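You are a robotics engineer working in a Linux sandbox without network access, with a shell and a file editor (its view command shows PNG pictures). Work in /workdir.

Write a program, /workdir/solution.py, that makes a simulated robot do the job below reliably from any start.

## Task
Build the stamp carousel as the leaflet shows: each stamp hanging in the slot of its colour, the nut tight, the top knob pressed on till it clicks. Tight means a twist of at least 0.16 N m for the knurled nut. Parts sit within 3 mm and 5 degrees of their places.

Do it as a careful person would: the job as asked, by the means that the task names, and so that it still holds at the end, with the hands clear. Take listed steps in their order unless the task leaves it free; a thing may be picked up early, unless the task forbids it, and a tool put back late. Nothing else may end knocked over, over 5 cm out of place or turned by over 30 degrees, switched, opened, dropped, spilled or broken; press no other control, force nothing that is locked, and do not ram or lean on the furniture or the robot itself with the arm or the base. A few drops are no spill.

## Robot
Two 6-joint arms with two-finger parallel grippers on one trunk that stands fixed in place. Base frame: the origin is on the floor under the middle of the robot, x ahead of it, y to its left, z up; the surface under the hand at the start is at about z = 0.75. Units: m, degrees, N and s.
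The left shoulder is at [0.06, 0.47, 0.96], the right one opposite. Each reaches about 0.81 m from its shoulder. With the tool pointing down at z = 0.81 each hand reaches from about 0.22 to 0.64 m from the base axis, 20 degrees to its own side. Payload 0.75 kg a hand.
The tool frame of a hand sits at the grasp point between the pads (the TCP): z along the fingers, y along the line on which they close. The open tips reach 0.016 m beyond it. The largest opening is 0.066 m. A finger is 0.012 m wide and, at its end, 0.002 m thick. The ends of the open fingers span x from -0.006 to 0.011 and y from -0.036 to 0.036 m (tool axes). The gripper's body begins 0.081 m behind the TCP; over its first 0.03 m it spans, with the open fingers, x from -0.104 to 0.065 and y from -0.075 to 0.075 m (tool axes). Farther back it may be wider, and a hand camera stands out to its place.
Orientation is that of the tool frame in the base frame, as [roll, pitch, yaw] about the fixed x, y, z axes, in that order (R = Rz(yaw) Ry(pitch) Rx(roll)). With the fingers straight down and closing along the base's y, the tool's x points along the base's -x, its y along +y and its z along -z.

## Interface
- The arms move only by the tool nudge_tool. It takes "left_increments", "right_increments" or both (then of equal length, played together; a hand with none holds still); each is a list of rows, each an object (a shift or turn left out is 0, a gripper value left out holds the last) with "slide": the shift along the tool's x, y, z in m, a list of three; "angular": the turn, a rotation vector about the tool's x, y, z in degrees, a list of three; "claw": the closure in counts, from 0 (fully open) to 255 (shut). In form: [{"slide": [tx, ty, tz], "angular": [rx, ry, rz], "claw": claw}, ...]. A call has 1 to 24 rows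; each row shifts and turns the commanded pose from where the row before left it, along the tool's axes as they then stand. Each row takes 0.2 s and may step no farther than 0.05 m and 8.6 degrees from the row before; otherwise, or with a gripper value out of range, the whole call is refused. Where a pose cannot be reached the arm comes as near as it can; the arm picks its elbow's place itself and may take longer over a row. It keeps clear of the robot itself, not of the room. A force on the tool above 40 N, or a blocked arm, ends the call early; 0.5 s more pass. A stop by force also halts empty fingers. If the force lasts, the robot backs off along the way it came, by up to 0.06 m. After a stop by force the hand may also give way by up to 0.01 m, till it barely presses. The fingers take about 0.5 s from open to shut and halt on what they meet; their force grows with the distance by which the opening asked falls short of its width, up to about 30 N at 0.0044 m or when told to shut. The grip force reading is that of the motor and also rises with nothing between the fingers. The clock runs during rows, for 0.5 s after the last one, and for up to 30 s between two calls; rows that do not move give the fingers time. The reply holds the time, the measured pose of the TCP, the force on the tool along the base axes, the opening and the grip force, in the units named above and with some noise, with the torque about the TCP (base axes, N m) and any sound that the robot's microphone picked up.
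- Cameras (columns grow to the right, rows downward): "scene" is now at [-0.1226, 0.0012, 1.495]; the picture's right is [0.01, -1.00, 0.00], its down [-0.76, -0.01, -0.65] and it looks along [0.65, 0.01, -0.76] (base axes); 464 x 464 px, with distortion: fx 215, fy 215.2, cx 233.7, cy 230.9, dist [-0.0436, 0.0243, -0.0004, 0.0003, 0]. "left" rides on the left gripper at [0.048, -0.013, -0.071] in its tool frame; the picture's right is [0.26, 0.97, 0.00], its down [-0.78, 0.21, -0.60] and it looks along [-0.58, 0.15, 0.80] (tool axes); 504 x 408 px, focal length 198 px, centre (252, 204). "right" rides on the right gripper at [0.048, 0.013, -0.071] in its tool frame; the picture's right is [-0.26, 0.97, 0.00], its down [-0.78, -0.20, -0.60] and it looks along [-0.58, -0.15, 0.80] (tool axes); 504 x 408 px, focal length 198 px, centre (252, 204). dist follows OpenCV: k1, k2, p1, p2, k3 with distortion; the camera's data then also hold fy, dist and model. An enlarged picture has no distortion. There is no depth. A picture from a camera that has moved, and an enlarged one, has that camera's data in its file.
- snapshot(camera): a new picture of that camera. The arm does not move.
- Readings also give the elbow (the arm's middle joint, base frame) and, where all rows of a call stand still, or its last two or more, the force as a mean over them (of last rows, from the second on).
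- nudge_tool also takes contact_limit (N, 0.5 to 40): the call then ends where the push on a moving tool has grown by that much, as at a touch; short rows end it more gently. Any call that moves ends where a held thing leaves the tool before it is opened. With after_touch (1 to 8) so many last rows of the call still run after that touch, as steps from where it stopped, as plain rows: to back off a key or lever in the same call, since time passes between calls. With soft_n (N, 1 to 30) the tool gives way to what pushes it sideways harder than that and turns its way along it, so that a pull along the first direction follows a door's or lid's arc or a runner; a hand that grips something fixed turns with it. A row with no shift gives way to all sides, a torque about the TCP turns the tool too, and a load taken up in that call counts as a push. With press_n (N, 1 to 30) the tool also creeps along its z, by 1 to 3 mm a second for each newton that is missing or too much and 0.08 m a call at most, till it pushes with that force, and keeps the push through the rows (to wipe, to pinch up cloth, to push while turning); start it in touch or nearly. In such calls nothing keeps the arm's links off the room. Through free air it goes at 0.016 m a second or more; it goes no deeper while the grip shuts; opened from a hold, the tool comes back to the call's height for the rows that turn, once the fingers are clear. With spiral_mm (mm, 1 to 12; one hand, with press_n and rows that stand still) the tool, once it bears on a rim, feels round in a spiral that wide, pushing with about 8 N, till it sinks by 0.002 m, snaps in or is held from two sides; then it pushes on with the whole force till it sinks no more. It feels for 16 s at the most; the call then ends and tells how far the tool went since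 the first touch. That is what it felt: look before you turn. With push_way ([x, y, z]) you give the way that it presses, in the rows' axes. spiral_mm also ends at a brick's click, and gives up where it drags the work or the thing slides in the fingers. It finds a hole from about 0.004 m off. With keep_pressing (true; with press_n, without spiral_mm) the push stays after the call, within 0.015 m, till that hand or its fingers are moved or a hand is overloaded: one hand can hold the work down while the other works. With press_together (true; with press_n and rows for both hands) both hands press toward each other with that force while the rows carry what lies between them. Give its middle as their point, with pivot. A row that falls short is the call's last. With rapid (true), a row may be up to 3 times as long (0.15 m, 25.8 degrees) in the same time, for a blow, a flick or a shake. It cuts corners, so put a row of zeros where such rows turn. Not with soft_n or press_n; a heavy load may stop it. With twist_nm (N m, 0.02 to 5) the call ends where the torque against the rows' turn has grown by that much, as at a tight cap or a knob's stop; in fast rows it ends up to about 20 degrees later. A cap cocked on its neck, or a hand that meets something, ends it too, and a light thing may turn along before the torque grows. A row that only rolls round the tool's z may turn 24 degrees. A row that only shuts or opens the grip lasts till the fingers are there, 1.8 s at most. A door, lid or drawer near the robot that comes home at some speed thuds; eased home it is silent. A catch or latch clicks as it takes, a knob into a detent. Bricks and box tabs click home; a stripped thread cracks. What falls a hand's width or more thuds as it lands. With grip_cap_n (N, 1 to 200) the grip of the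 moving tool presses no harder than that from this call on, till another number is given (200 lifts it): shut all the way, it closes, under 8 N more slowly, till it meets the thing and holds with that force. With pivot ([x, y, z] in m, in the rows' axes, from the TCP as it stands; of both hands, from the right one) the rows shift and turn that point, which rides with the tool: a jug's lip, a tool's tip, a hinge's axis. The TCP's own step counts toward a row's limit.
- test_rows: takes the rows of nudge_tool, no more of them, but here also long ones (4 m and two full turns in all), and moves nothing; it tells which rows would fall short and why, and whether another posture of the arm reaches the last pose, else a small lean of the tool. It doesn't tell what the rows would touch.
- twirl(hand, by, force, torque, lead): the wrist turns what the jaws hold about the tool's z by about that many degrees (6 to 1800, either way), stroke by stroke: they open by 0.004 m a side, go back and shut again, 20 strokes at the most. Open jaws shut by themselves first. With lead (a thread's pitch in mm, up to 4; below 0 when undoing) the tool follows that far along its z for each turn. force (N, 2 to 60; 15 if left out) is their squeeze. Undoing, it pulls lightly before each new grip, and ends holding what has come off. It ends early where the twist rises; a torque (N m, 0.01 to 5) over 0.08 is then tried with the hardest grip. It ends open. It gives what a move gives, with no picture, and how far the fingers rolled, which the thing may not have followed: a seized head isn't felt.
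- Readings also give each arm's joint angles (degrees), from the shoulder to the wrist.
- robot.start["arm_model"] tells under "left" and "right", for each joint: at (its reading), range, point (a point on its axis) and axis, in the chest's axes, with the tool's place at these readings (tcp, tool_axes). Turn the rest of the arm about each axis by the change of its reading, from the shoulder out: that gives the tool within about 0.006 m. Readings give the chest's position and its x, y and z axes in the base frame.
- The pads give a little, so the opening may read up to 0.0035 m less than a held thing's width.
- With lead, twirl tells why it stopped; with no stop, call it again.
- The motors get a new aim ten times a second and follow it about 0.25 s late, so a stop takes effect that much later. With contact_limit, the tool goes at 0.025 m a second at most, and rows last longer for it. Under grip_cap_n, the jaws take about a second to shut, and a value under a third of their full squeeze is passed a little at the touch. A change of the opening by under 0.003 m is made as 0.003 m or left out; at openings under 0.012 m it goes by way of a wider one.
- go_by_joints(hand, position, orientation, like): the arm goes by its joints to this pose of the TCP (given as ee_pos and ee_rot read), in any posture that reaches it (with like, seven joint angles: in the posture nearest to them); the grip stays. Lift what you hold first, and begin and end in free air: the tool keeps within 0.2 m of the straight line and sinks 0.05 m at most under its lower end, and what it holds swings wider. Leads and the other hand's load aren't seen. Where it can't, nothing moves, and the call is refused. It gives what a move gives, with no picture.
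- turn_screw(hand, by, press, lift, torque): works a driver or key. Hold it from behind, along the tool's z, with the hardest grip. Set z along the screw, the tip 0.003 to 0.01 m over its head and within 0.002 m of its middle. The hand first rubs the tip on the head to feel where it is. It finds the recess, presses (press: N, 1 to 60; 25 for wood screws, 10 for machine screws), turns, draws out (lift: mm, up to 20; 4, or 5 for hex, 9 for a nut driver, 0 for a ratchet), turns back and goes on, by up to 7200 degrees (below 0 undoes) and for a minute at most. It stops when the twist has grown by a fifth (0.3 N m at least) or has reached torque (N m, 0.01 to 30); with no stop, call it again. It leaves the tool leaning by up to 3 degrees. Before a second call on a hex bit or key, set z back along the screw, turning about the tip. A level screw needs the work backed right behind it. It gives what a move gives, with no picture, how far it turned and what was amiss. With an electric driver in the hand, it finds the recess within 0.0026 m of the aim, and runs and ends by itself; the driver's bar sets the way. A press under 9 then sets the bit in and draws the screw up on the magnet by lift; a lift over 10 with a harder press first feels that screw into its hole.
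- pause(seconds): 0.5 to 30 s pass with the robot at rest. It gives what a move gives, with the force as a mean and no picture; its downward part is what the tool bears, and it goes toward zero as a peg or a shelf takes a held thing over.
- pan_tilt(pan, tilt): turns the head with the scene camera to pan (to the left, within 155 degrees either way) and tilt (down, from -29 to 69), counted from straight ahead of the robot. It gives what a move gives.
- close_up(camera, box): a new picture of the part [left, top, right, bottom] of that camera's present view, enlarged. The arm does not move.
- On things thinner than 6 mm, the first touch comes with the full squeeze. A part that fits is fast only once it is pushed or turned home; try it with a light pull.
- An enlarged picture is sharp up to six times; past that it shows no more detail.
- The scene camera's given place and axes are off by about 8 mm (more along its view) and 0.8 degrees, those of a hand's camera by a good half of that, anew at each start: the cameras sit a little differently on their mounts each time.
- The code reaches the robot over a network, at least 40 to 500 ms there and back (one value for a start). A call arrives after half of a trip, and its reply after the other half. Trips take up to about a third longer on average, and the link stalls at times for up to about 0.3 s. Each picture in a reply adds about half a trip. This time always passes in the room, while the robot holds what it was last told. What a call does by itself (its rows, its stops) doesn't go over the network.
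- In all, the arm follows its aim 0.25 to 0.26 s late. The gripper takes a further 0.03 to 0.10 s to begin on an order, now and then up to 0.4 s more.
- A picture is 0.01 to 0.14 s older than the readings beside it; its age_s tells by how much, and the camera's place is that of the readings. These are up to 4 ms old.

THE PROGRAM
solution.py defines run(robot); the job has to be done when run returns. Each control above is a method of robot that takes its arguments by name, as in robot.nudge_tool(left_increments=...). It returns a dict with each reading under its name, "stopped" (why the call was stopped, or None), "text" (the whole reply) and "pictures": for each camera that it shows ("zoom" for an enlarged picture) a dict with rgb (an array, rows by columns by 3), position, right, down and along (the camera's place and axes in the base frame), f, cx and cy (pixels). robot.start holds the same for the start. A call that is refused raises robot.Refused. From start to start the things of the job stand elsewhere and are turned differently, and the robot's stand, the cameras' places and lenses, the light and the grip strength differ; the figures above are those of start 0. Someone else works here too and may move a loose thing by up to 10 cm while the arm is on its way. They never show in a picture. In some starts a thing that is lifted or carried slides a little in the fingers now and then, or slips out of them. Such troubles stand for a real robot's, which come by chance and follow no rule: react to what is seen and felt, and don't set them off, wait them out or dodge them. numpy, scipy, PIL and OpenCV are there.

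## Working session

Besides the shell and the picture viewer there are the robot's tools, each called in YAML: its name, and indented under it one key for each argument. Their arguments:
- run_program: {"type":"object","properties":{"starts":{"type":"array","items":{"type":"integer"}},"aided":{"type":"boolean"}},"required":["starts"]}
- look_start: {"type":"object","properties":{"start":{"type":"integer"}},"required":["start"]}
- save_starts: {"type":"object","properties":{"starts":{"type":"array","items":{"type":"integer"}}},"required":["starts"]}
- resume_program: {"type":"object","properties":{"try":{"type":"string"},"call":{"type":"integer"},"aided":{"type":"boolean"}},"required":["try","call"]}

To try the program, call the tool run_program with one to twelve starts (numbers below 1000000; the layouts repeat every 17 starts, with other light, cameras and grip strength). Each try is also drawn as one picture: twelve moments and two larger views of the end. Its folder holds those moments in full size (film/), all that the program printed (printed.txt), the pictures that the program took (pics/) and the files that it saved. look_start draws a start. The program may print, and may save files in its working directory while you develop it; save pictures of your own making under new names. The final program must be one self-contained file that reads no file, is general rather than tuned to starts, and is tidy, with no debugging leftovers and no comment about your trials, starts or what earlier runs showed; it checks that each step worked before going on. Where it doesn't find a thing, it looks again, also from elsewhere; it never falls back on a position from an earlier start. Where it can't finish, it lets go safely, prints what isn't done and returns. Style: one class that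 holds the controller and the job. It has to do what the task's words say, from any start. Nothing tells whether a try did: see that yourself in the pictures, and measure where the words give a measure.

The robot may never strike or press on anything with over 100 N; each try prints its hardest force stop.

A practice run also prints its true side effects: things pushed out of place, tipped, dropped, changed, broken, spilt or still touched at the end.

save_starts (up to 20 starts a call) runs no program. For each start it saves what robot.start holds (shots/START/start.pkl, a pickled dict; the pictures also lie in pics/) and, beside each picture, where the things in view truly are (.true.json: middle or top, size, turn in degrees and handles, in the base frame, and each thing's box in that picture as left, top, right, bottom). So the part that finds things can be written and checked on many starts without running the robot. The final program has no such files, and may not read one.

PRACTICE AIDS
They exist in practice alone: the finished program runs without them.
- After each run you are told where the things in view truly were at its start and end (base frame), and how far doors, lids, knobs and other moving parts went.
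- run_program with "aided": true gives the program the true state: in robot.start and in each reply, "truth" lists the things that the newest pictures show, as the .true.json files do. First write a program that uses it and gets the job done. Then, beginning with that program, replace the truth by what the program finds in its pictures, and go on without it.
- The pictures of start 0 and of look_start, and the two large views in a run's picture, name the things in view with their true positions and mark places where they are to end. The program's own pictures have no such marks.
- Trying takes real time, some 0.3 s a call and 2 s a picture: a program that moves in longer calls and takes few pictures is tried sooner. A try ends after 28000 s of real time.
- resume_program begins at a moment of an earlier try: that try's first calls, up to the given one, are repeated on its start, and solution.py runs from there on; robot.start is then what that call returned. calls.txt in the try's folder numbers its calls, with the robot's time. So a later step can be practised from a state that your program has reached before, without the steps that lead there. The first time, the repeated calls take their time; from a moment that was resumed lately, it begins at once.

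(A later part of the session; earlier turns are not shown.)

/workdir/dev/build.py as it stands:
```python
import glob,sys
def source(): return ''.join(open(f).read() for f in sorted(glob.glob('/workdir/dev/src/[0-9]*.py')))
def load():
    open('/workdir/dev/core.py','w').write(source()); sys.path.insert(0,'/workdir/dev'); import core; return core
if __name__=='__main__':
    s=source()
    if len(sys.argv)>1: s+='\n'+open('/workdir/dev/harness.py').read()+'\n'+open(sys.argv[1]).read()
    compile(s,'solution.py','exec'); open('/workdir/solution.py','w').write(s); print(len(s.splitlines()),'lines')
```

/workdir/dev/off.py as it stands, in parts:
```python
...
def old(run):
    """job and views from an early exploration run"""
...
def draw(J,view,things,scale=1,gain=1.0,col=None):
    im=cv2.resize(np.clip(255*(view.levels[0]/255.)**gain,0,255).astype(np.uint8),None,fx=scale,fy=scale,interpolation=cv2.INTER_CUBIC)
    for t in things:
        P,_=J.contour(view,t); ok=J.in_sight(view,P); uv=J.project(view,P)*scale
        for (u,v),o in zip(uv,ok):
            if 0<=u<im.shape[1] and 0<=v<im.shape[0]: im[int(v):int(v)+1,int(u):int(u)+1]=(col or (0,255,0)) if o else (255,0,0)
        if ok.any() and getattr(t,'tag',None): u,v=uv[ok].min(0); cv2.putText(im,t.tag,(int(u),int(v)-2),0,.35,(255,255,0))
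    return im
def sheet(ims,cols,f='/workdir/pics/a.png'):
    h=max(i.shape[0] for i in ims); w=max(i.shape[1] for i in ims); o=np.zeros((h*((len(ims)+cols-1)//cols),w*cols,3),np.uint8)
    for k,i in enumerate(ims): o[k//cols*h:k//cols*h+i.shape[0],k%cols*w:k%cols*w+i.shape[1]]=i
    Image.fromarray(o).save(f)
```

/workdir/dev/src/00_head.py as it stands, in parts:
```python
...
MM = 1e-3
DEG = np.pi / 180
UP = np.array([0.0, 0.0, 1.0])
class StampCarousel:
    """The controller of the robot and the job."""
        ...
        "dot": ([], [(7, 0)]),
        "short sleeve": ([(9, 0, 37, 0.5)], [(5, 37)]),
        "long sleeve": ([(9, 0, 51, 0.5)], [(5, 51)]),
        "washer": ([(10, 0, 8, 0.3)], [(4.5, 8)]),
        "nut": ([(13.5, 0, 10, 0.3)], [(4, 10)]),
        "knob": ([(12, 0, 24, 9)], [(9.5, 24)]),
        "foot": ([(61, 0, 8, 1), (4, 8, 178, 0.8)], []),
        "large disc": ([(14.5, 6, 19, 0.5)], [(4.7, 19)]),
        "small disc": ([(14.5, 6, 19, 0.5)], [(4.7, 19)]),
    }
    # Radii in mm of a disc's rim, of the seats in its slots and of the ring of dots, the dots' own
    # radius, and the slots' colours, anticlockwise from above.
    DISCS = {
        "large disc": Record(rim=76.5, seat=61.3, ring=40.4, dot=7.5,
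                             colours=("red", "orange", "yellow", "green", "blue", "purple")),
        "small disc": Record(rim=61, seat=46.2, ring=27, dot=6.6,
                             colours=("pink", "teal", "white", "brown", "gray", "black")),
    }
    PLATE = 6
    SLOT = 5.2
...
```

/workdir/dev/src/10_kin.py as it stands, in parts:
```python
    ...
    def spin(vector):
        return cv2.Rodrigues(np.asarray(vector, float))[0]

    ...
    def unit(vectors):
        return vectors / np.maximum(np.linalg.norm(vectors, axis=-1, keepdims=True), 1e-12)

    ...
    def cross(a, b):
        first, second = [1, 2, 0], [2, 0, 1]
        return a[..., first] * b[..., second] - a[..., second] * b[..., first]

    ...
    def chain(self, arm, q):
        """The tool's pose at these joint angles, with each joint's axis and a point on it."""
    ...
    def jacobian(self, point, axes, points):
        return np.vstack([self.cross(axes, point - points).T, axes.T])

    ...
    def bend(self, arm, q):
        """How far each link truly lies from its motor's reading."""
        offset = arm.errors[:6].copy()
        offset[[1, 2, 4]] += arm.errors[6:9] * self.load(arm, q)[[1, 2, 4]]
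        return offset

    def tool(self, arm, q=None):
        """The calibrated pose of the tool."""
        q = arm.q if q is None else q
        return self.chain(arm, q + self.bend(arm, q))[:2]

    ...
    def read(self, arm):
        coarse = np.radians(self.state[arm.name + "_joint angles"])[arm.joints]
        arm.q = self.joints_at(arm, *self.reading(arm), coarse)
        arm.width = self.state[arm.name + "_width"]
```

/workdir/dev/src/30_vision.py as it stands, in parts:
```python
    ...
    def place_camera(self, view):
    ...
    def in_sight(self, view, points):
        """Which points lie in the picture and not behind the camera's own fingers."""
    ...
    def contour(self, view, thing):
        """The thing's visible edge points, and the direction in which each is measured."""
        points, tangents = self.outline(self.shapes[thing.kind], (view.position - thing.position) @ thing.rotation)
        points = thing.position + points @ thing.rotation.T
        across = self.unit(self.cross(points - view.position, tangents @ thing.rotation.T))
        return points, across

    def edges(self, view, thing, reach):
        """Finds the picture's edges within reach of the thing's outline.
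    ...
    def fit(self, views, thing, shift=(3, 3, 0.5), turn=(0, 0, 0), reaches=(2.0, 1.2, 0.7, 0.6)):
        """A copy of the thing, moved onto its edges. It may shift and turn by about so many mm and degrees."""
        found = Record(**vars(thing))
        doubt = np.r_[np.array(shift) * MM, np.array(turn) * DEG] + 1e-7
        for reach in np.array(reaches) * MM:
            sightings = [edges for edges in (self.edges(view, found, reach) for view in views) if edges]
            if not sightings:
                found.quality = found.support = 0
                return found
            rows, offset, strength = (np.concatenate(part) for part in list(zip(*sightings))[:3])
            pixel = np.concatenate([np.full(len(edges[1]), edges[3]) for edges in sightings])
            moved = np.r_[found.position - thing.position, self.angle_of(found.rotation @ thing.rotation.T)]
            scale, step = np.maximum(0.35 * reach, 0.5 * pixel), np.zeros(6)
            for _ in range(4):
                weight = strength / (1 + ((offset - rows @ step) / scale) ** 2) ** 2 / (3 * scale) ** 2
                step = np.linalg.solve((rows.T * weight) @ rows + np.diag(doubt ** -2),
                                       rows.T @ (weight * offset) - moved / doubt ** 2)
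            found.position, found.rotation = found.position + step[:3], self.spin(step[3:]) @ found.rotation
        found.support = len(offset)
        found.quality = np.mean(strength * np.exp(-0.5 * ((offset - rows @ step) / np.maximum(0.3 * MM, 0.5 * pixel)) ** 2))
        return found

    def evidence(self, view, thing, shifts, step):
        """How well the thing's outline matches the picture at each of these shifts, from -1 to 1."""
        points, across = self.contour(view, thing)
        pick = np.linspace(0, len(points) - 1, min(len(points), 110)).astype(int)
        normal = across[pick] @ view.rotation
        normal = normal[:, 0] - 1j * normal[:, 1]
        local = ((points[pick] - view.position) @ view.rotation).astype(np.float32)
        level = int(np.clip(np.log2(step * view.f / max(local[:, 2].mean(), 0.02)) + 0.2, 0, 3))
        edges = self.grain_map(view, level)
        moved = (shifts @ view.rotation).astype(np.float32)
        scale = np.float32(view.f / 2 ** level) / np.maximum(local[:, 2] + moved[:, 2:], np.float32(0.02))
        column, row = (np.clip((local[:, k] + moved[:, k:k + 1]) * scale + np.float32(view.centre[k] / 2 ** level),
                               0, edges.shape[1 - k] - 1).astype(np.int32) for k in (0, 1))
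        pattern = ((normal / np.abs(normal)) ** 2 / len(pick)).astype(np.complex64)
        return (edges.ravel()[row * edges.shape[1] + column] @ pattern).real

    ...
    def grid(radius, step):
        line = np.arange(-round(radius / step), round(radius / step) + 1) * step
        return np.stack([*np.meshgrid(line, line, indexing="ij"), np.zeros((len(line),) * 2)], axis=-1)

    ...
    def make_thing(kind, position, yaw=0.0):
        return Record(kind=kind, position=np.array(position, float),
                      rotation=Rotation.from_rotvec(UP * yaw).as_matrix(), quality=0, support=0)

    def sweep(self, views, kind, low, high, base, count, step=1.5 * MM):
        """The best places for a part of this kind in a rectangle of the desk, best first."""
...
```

View /workdir/pics/a.png

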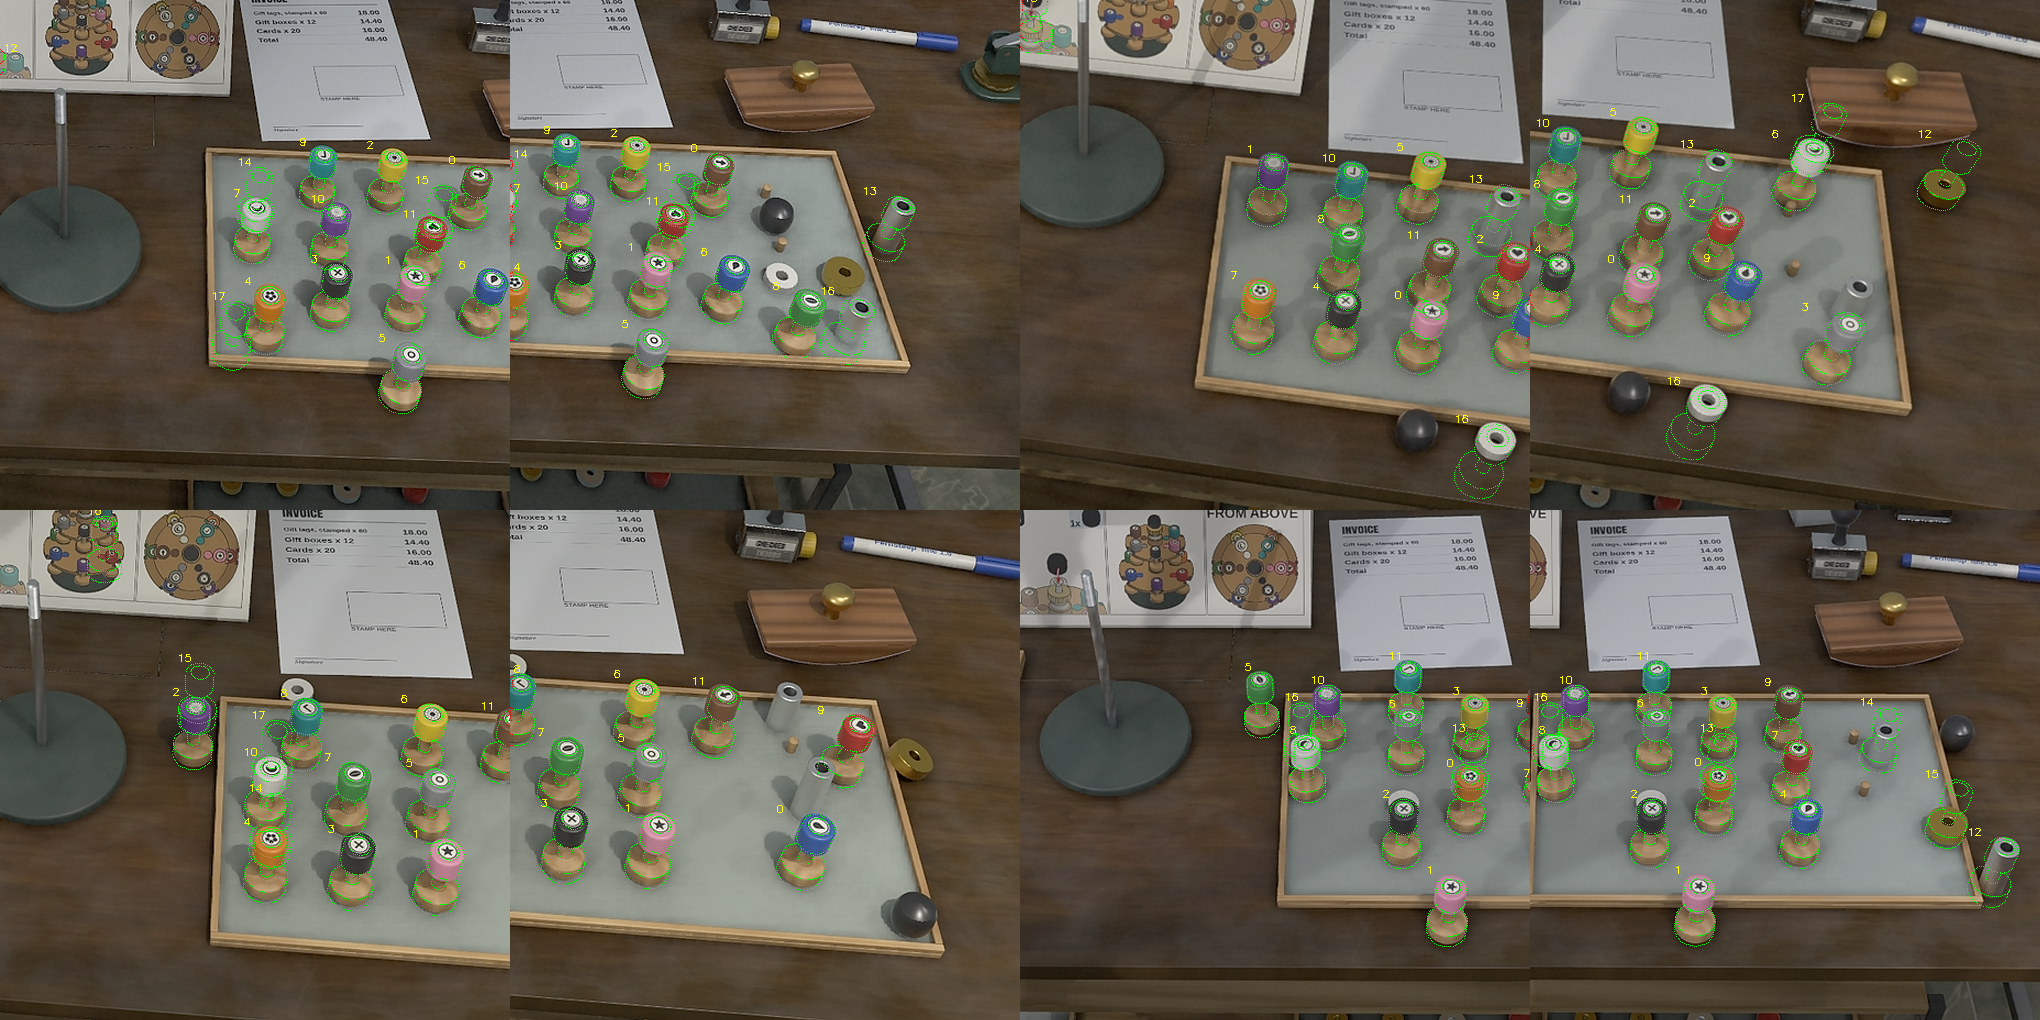

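```bash
cd /workdir/dev/src; python3 - <<'E'
p='00_head.py'; s=open(p).read()
s=s.replace('''        "small disc": ([(14.5, 6, 19, 0.5)], [(4.7, 19)]),
''','''        "small disc": ([(14.5, 6, 19, 0.5)], [(4.7, 19)]),
        "large disc rim": ([(14.5, 6, 19, 0.5)], [(4.7, 19), (76.5, 6)]),
        "small disc rim": ([(14.5, 6, 19, 0.5)], [(4.7, 19), (61, 6)]),
''')
open(p,'w').write(s)
p='30_vision.py'; s=open(p).read()
s=s.replace('''        found.quality = np.mean(strength * np.exp(-0.5 * ((offset - rows @ step) / np.maximum(0.3 * MM, 0.5 * pixel)) ** 2))
''','''        found.quality = np.mean([self.evidence(view, found, np.zeros((1, 3)), 0.7 * MM, True)[0] for view in used])
''')
s=s.replace('''            sightings = [edges for edges in (self.edges(view, found, reach) for view in views) if edges]
''','''            sightings = [self.edges(view, found, reach) for view in views]
            used = [view for view, edges in zip(views, sightings) if edges]
            sightings = [edges for edges in sightings if edges]
''')
s=s.replace('''    def evidence(self, view, thing, shifts, step):''','''    def evidence(self, view, thing, shifts, step, masked=False):''')
s=s.replace('''        pick = np.linspace(0, len(points) - 1, min(len(points), 110)).astype(int)
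''','''        pick = np.flatnonzero(self.in_sight(view, points)) if masked else np.arange(len(points))
        if len(pick) < 8:
            return np.zeros(len(shifts))
        pick = pick[np.linspace(0, len(pick) - 1, min(len(pick), 110)).astype(int)]
''')
s+='''
    def search(self, views, thing, radius, step=1.0 * MM, yaws=(0,)):
        """A copy of the thing at its best match within radius, turned by one of the yaws."""
        shifts = self.grid(radius, step).reshape(-1, 3)
        best = Record(score=-1)
        for yaw in yaws:
            trial = Record(**vars(thing))
            trial.rotation = self.spin(UP * yaw) @ thing.rotation
            scores = np.mean([self.evidence(view, trial, shifts, step, radius < 12 * MM) for view in views], axis=0)
            trial.position, trial.score = thing.position + shifts[scores.argmax()], scores.max()
            best = max(best, trial, key=lambda found: found.score)
        return best
'''
open(p,'w').write(s)
E
cat > 40_calib.py <<'E'

    # ------------------------------------------------------------------ calibration

    def sight_marks(self, view, marks, radius):
        """The directions in which a view sees the marks; first all are matched at once, within radius."""
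        seen = [mark for mark, inside in zip(marks, self.in_sight(view, np.array([m.position for m in marks])))
                if inside and self.unit(view.position - mark.position)[2] > 0.25]
        guesses = [Record(**vars(mark)) for mark in seen]
        if radius and seen:
            step, slack = 1.5 * MM, 4
            shifts = self.grid(radius, step)
            maps = [self.evidence(view, mark, shifts.reshape(-1, 3), step).reshape(shifts.shape[:2]) for mark in seen]
            disc = cv2.getStructuringElement(cv2.MORPH_ELLIPSE, (2 * slack + 1,) * 2)
            total = sum(cv2.dilate(np.maximum(scores, 0).astype(np.float32), disc) ** 2 for scores in maps)
            common = shifts.reshape(-1, 3)[cv2.GaussianBlur(total, (0, 0), 2).argmax()]
            near = np.linalg.norm(shifts - common, axis=2) <= (slack + 2) * step
            for guess, scores in zip(guesses, maps):
                guess.position = guess.position + shifts[near][scores[near].argmax()]
        sightings = []
        for mark, guess in zip(seen, guesses):
            found = self.fit([view], guess, (3, 3, 3), reaches=(1.8, 1.0, 0.7) if radius else (1.0, 0.7))
            whole = len(self.contour(view, found)[0])
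            if found.quality > 0.5 and found.support > 0.75 * whole:
                local = (found.position - view.position) @ view.rotation
                sightings.append(Record(view=view, mark=mark, ray=self.unit(local),
                                        doubt=np.hypot(0.15 * MM, 0.2 * local[2] / view.f)))
        return sightings

    def camera_motion(self, view):
        """How the camera shifts and turns with each of its eye's errors."""
        motion = np.kron(np.eye(2), view.tool[1])
        if view.eye is self.head:
            return motion
        arm = view.eye
        joints = self.jacobian(view.position, *self.chain(arm, view.q + self.bend(arm, view.q))[2:])
        return np.hstack([joints, (joints * self.load(arm, view.q))[:, [1, 2, 4]], motion])

    def adjust(self, sightings, marks, tolerances=(8, 4, 2, 1.5, 1.5)):
        """Finds the errors of the arms and cameras, and the marks' places, that explain the sightings."""
        eyes = self.arms + [self.head]
        columns, size = {}, 0
        for item, count in [(eye, len(eye.errors)) for eye in eyes] + [(mark, 3) for mark in marks]:
            columns[id(item)], size = slice(size, size + count), size + count
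        views = list({id(sighting.view): sighting.view for sighting in sightings}.values())
        spread = np.concatenate([eye.spread for eye in eyes] + [[1, 1, mark.play] for mark in marks])
        for tolerance in tolerances:
            motions = {id(view): self.camera_motion(view) for view in views}
            rows, misses = np.zeros((len(sightings), 3, size)), np.zeros((len(sightings), 3))
            for row, miss, sighting in zip(rows, misses, sightings):
                view, mark = sighting.view, sighting.mark
                ray, lever = view.rotation @ sighting.ray, mark.position - view.position
                across = (np.eye(3) - np.outer(ray, ray)) / sighting.doubt
                motion = motions[id(view)]
                miss[:] = across @ lever
                row[:, columns[id(mark)]] = across
                row[:, columns[id(view.eye)]] = -across @ (motion[:3] + self.cross(motion[3:].T, lever).T)
                sighting.miss = np.linalg.norm(miss) * sighting.doubt
            prior = np.concatenate([eye.errors for eye in eyes] + [[0, 0, m.position[2] - m.level] for m in marks])
            rows, step = rows.reshape(-1, size), np.zeros(size)
            for stage in (4, 2, 1):
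                left = np.linalg.norm(misses + (rows @ step).reshape(-1, 3), axis=1)
                weighted = rows.T * np.repeat(1 / (1 + (left / (stage * tolerance)) ** 2), 3)
                step = -np.linalg.solve(weighted @ rows + np.diag(spread ** -2), weighted @ misses.ravel() + prior / spread ** 2)
            for eye in eyes:
                eye.errors += step[columns[id(eye)]]
            for mark in marks:
                mark.position = mark.position + step[columns[id(mark)]]
            for view in views:
                self.place_camera(view)
E
cd /workdir; cat > dev/t2.py <<'E'
from off import *
out={}
for s in (1,3,4,12):
    J,V,T=old(f'runs/006_start{s}'); vs=[V[k] for k in('sz_a','sz_b','sz_f','sz_d')]
    t0=time.time(); C=[J.fit(vs,c,(3,3,1)) for c in J.sweep(vs,'stamp',np.array([.18,-.55]),np.array([.68,.2]),.754,12)]
    marks=[]
    for c in C:
        m=J.make_thing('cap',c.position+[0,0,.052]); m.level=.806; m.play=2.5*MM; marks.append(m)
    D=[]
    for kind in J.DISCS:
        c=J.sweep(vs,kind+' rim',np.array([.25,0.05]),np.array([.68,.7]),.755,3); print(kind,np.array([x.score for x in c]))
        d=J.search([V['sz_d']],J.make_thing(kind,c[0].position),3*MM,yaws=np.arange(0,60,2)*DEG); d=J.fit(vs,d,(3,3,1),(0,0,3)); D.append(d); print(d.quality)
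        for k in range(6):
            m=J.make_thing('dot',d.position+d.rotation@J.spin(UP*k*np.pi/3)@[J.DISCS[kind].ring*MM,0,.006]); m.level=.761; m.play=.1*MM; marks.append(m)
    f=J.sweep(vs,'foot',np.array([.3,-.15]),np.array([.68,.35]),.75,3); print('foot',np.array([x.score for x in f]))
    S=sum([J.sight_marks(v,marks,0) for v in vs],[]); used=list(vs)
    for k,v in V.items():
        if k[0]=='s': continue
        J.place_camera(v); n=J.sight_marks(v,marks,.045); S+=n; used.append(v); J.adjust(S,marks,(8,3))
    print('pass1',len(S),np.percentile([x.miss for x in S],[50,75,90])*1e3,round(time.time()-t0,1))
    for it in range(2):
        S=sum([J.sight_marks(v,marks,0) for v in used],[]); J.adjust(S,marks)
        for m in marks[:12]: m.level=min((.802,.807),key=lambda z:abs(z-m.position[2])); 
        print('pass2',len(S),np.percentile([x.miss for x in S],[50,75,90])*1e3,round(time.time()-t0,1),np.array([m.position[2]*1e3-800 for m in marks[:12]]))
        for m in marks[:12]: m.play=.1*MM
    for a in J.arms: print(a.name,a.errors[:9]/DEG,a.errors[9:12]/MM,a.errors[12:]/DEG)
    print('scene',J.head.errors[:3]/MM,J.head.errors[3:]/DEG)
    P=np.array([t['centre'] for t in T if 'stamp' in t['name']])+[0,0,.026]; M=np.array([m.position for m in marks[:12]])
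    e=np.array([M[np.linalg.norm(M-p,axis=1).argmin()]-p for p in P])*1e3; print('vs truth',e.mean(0),e.std(0))
    print('per view',np.array([np.median([x.miss for x in S if x.view is v] or [0])*1e3 for v in used]))
    print('ring',[np.mean([np.linalg.norm(m.position-np.mean([x.position for x in mm],0)) for m in mm])*1e3 for mm in (marks[12:18],marks[18:])])
    for v in used: v.maps={}
    out[s]=(J,V,T,marks,S)
pickle.dump(out,open('dev/cal.pkl','wb'))
E
python3 dev/t2.py
```

```text
large disc [0.67 0.45 0.35]
0.7846379
small disc [0.63 0.38 0.35]
0.80292577
foot [0.65 0.46 0.36]
pass1 202 [0.56 0.87 1.17] 6.3
pass2 169 [0.15 0.23 0.32] 7.5 [6.4  6.86 5.9  5.33 4.76 0.97 6.41 5.66 6.13 5.63 4.41 5.86]
pass2 169 [0.23 0.34 0.92] 8.5 [7.03 7.22 6.98 6.82 6.81 2.06 7.08 6.99 6.97 6.96 2.12 6.93]
left [-0.  0. -0. -0.  0.  0.  0.  0. -0.] [0. 0. 0.] [0. 0. 0.]
right [-1.06  0.22 -0.38  2.3   0.4   0.95 -0.03  0.1  -0.07] [2.77 2.27 1.57] [ 0.1  -0.38  0.04]
scene [-4.67  4.78 -4.89] [-0.15 -0.4   0.02]
vs truth [ 0.79  0.35 -0.44] [0.69 0.8  1.41]
per view [0.35 0.29 0.22 0.03 0.19 0.16 0.21 0.29 0.17 0.23 0.18 0.25 0.22 0.26 0.23 0.16 0.25 0.13 0.29 0.15 0.   0.   0.   0.   0.   0.   0.   0.   0.   0.   0.   0.   0.   0.   0.   0.  ]
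ring [np.float64(41.32175674335604), np.float64(28.101708852494177)]
large disc [0.7  0.53 0.38]
0.7935543
small disc [0.71 0.42 0.38]
0.7468263
foot [0.66 0.41 0.38]
pass1 287 [0.39 0.69 0.99] 7.2
pass2 290 [0.16 0.25 0.34] 8.2 [7.75 7.07 6.89 7.47 6.5  6.89 6.91 6.74 5.85 7.15 6.3  6.06]
pass2 289 [0.17 0.26 0.39] 9.3 [7.21 7.06 7.02 7.05 6.93 7.06 7.   7.02 6.84 7.06 6.91 6.82]
left [-0.12  0.29 -0.32 -0.81  2.3   2.07 -0.05  0.06 -0.49] [ 4.31  4.58 -3.39] [ 0.02 -0.61 -0.2 ]
right [ 0.01  0.09  0.18  1.49  0.03 -0.14 -0.   -0.04  0.13] [-3.8  -0.8  -7.44] [ 0.08 -0.33 -0.01]
scene [-5.46  3.7  10.68] [ 0.63  0.75 -0.12]
vs truth [-5.21  4.6   0.  ] [0.75 0.32 0.11]
per view [0.29 0.3  0.15 0.14 0.15 0.22 0.15 0.15 0.39 0.27 0.18 0.42 0.33 0.18 0.21 0.18 0.08 0.12 0.21 0.14 0.1  0.17 0.13 0.17 0.15 0.14 0.11 0.17 0.14 0.16 0.13 0.2  0.18 0.   0.15 0.15]
ring [np.float64(39.471482804958114), np.float64(26.04772166830262)]
large disc [0.73 0.48 0.36]
0.7218731
small disc [0.72 0.42 0.41]
0.76493967
foot [0.66 0.43 0.4 ]
pass1 271 [0.38 0.62 0.87] 6.9
pass2 269 [0.17 0.25 0.31] 8.5 [6.75 7.07 2.02 6.55 7.38 5.98 6.49 6.5  6.87 6.89 6.35 6.84]
pass2 269 [0.18 0.26 0.36] 10.0 [6.99 7.06 2.04 6.98 7.2  6.78 6.93 6.95 7.03 7.02 6.92 7.08]
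left [ 0.14 -1.3   1.36 -0.34 -1.23  2.09  0.04 -0.02  0.03] [-4.58 -0.87  2.85] [ 0.38  0.21 -0.1 ]
right [ 0.67 -0.08  0.29 -1.59 -0.47 -3.11  0.01 -0.04  0.05] [2.74 0.57 1.  ] [-0.47 -0.24 -0.19]
scene [0.07 1.53 6.42] [ 0.29 -0.43 -0.44]
vs truth [0.11 0.12 0.  ] [0.39 0.41 0.1 ]
per view [0.18 0.16 0.29 0.11 0.18 0.15 0.31 0.23 0.26 0.21 0.16 0.25 0.21 0.19 0.23 0.14 0.06 0.14 0.25 0.21 0.23 0.25 0.1  0.15 0.13 0.11 0.18 0.13 0.14 0.23 0.28 0.25 0.17 0.14 0.18 0.19]
ring [np.float64(39.59732320927532), np.float64(23.806461609913935)]
large disc [0.72 0.43 0.36]
0.8053169
small disc [0.66 0.43 0.42]
0.77030754
foot [0.73 0.45 0.41]
pass1 291 [0.41 0.81 1.91] 7.1
pass2 274 [0.18 0.28 0.38] 8.2 [7.06 1.53 6.92 6.99 7.18 1.23 6.73 7.81 7.51 7.03 6.72 7.09]
pass2 275 [0.17 0.26 0.38] 9.8 [7.03 1.93 7.01 6.97 7.01 1.94 6.93 7.14 7.1  6.98 6.96 7.01]
left [ 1.03 -0.15  0.13 -1.59 -1.87  3.49  0.   -0.   -0.47] [ 0.26  2.02 -3.77] [-0.04  0.02 -0.25]
right [-0.38  0.61  0.54 -0.64  1.68 -2.36 -0.04 -0.3  -0.27] [4.99 1.58 4.08] [ 0.31  0.07 -0.15]
scene [-11.12   4.08  -0.03] [ 0.2  -0.14  0.56]
vs truth [ 1.13 -3.76 -0.  ] [0.81 0.69 0.06]
per view [0.23 0.23 0.19 0.13 0.24 0.   0.18 0.23 0.24 0.31 0.13 0.28 0.2  0.17 0.26 0.   0.18 0.19 0.21 0.19 0.18 0.08 0.11 0.14 0.11 0.13 0.11 0.18 0.19 0.11 0.15 0.12 0.22 0.13 0.14 0.18]
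ring [np.float64(39.63157503609718), np.float64(26.16334847673049)]
```

```bash
cd /workdir; cat > dev/t3.py <<'E'
from off import *
out=pickle.load(open('dev/cal.pkl','rb')); ims=[]
for s,ks in ((1,('left16','left17','sz_d')),(4,('left16','left17','right01'))):
    J,V,T,marks,S=out[s]
    for k in ks:
        v=V[k]; im=draw(J,v,marks,1.3,.7)
        if k!='sz_d':
            # finger mask
            u,w=np.meshgrid(np.arange(4,500,3),np.arange(4,404,3)); X=v.position+(np.c_[(np.c_[u.ravel(),w.ravel()]-v.centre)/v.f,np.ones(u.size)]@v.rotation.T)*.3
            h=~J.in_sight(v,X); im[(w.ravel()[h]*1.3).astype(int),(u.ravel()[h]*1.3).astype(int)]=(0,200,255)
        ims.append(im)
sheet(ims,3)
E
python3 dev/t3.py
```

```text
(no output)
```

View /workdir/pics/a.png

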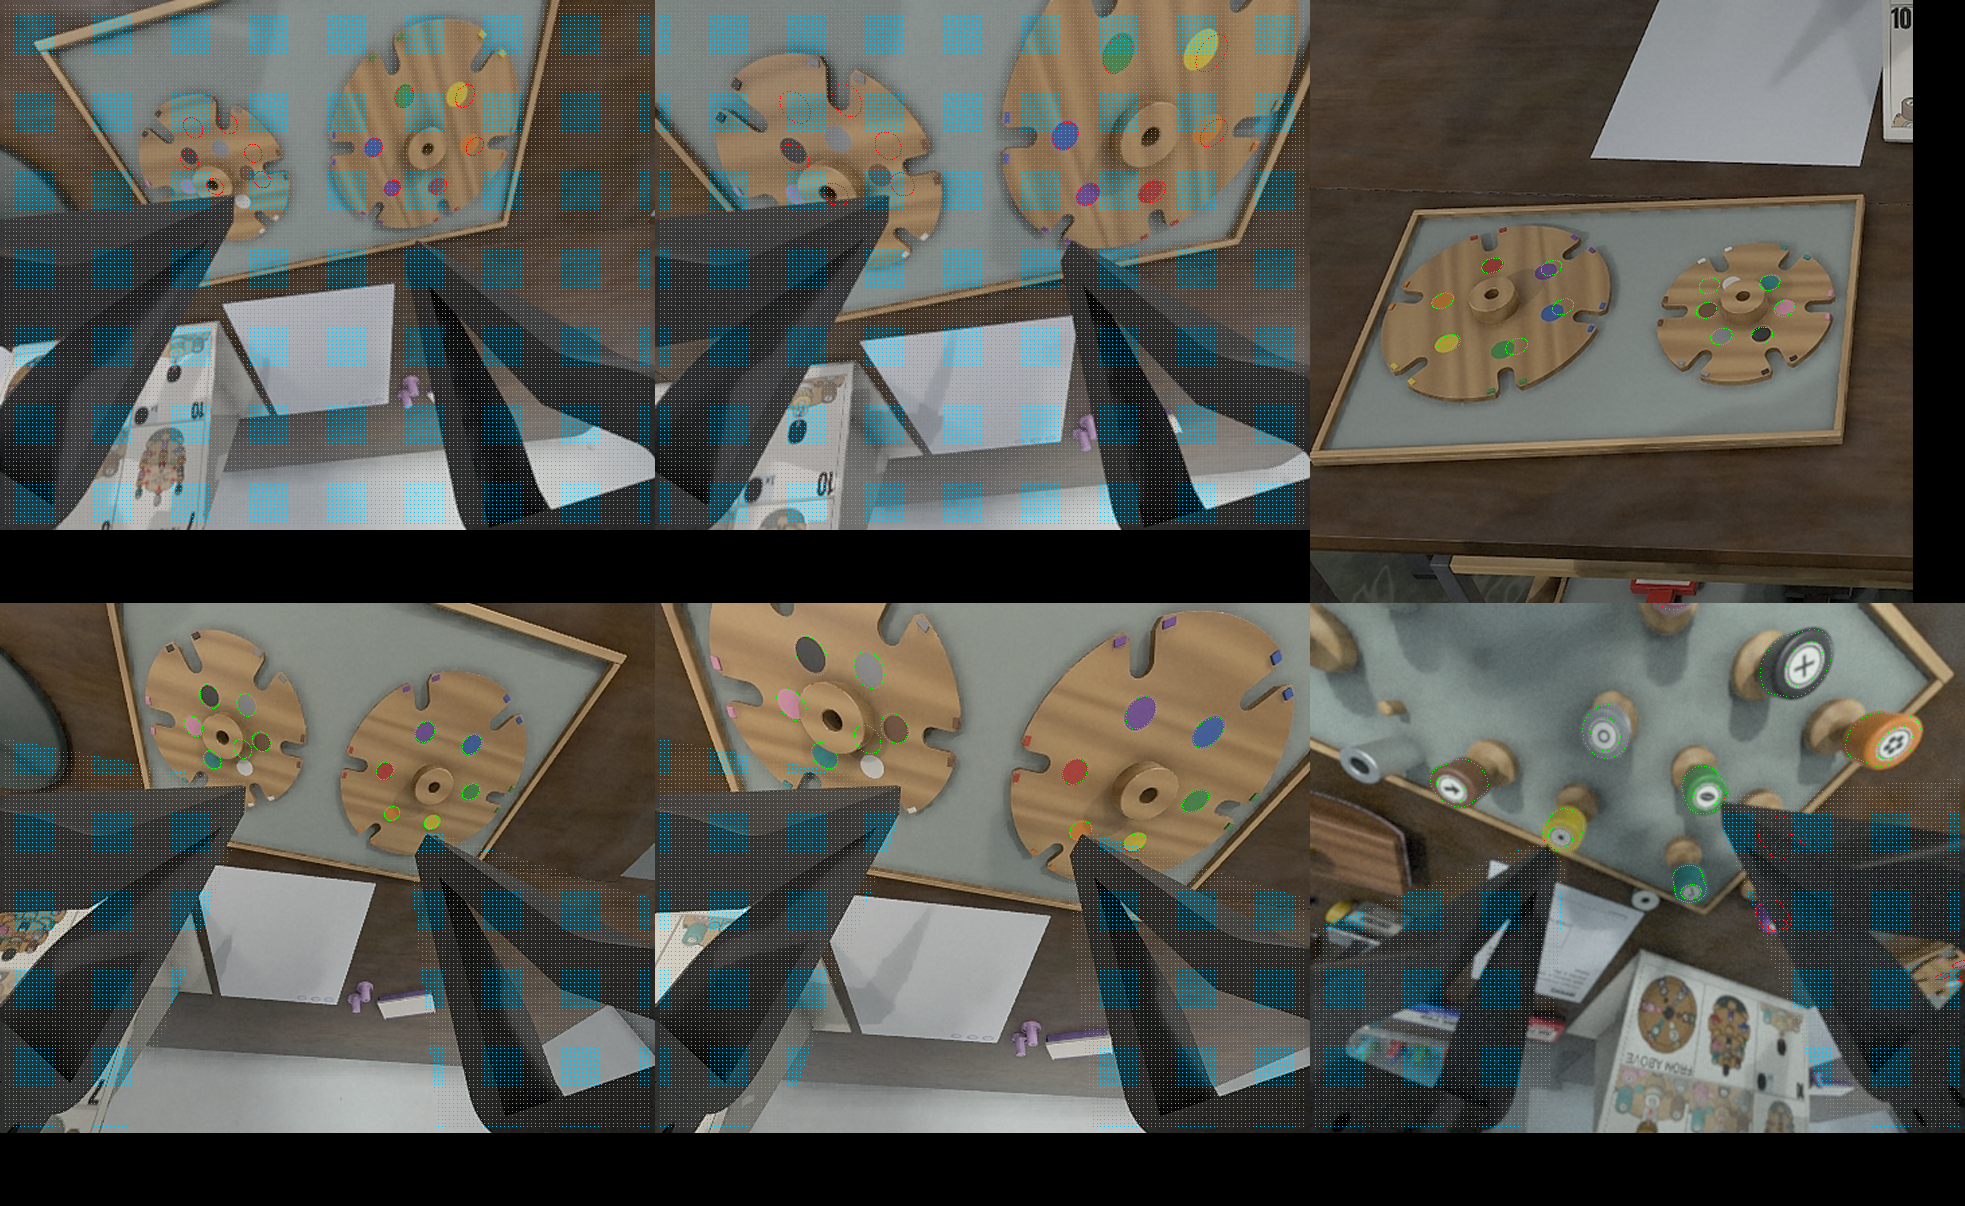

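```bash
cd /workdir; cat > dev/t3.py <<'E'
from off import *
for s in range(17):
    st=pickle.load(open(f'shots/{s}/start.pkl','rb')); J=StampCarousel(Record(start=st))
    print(s,[(a.mount[0]*1e3,round(a.width*1e3,1),a.lens.f) for a in J.arms],st['pictures']['scene']['f'],st['head pan, tilt'])
out=pickle.load(open('dev/cal.pkl','rb')); J,V,T,marks,S=out[1]; v=V['left16']; print(v.width,(v.position-v.tool[0])@v.tool[1])
E
python3 dev/t3.py
```

```text
0 [(array([ 48.12, -12.7 , -70.68]), 66.1, 197.6), (array([ 48.72,  13.05, -71.42]), 66.1, 197.6)] 215.0 [0.8, 49.3]
1 [(array([ 47.97, -12.65, -70.3 ]), 66.0, 197.6), (array([ 48.15,  13.34, -71.49]), 66.0, 197.6)] 195.1 [2.3, 41.8]
2 [(array([ 48.09, -12.73, -69.74]), 66.0, 197.6), (array([ 48.78,  12.17, -71.56]), 66.0, 197.6)] 193.7 [-1.8, 47.0]
3 [(array([ 47.95, -12.39, -70.34]), 66.0, 197.6), (array([ 50.39,  13.16, -70.29]), 66.0, 197.6)] 215.9 [10.1, 54.6]
4 [(array([ 48.37, -12.87, -70.48]), 65.9, 197.6), (array([ 47.68,  11.78, -71.35]), 65.9, 197.6)] 219.7 [5.7, 44.9]
5 [(array([ 48.27, -12.79, -70.26]), 66.1, 197.6), (array([ 49.1 ,  12.31, -71.14]), 66.1, 197.6)] 245.0 [1.1, 55.5]
6 [(array([ 47.3 , -12.58, -69.13]), 66.0, 197.6), (array([ 47.65,  12.8 , -71.4 ]), 66.0, 197.6)] 174.9 [0.7, 54.5]
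7 [(array([ 47.87, -12.99, -70.36]), 65.9, 197.6), (array([ 48.67,  13.43, -71.32]), 65.9, 197.6)] 179.9 [8.3, 54.6]
8 [(array([ 47.77, -12.89, -70.16]), 65.9, 197.6), (array([ 48.03,  13.8 , -71.68]), 65.9, 197.6)] 206.8 [14.6, 53.5]
9 [(array([ 48.11, -12.84, -70.34]), 65.9, 197.6), (array([ 47.12,  12.58, -71.3 ]), 65.9, 197.6)] 188.3 [12.4, 51.9]
10 [(array([ 47.99, -12.54, -70.33]), 66.0, 197.6), (array([ 48.95,  12.86, -71.46]), 66.0, 197.6)] 229.8 [10.1, 48.9]
11 [(array([ 48.27, -12.68, -70.56]), 65.9, 197.6), (array([ 47.43,  11.96, -71.31]), 65.9, 197.6)] 243.4 [9.9, 52.8]
12 [(array([ 47.97, -12.59, -70.26]), 66.0, 197.6), (array([ 46.9 ,  13.03, -71.53]), 66.0, 197.6)] 207.3 [-0.6, 46.3]
13 [(array([ 47.89, -12.73, -70.05]), 66.0, 197.6), (array([ 47.2 ,  13.01, -71.06]), 66.0, 197.6)] 237.2 [-2.7, 44.1]
14 [(array([ 47.92, -12.76, -70.52]), 65.9, 197.6), (array([ 47.47,  12.34, -71.2 ]), 65.9, 197.6)] 186.7 [13.9, 41.3]
15 [(array([ 47.94, -12.35, -70.08]), 66.0, 197.6), (array([ 49.3 ,  13.2 , -71.25]), 66.0, 197.6)] 228.6 [9.4, 46.9]
16 [(array([ 48.17, -12.77, -70.58]), 65.9, 197.6), (array([ 47.35,  11.98, -71.24]), 65.9, 197.6)] 242.3 [6.0, 57.9]
0.066 [ 0.04 -0.03 -0.07]
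```

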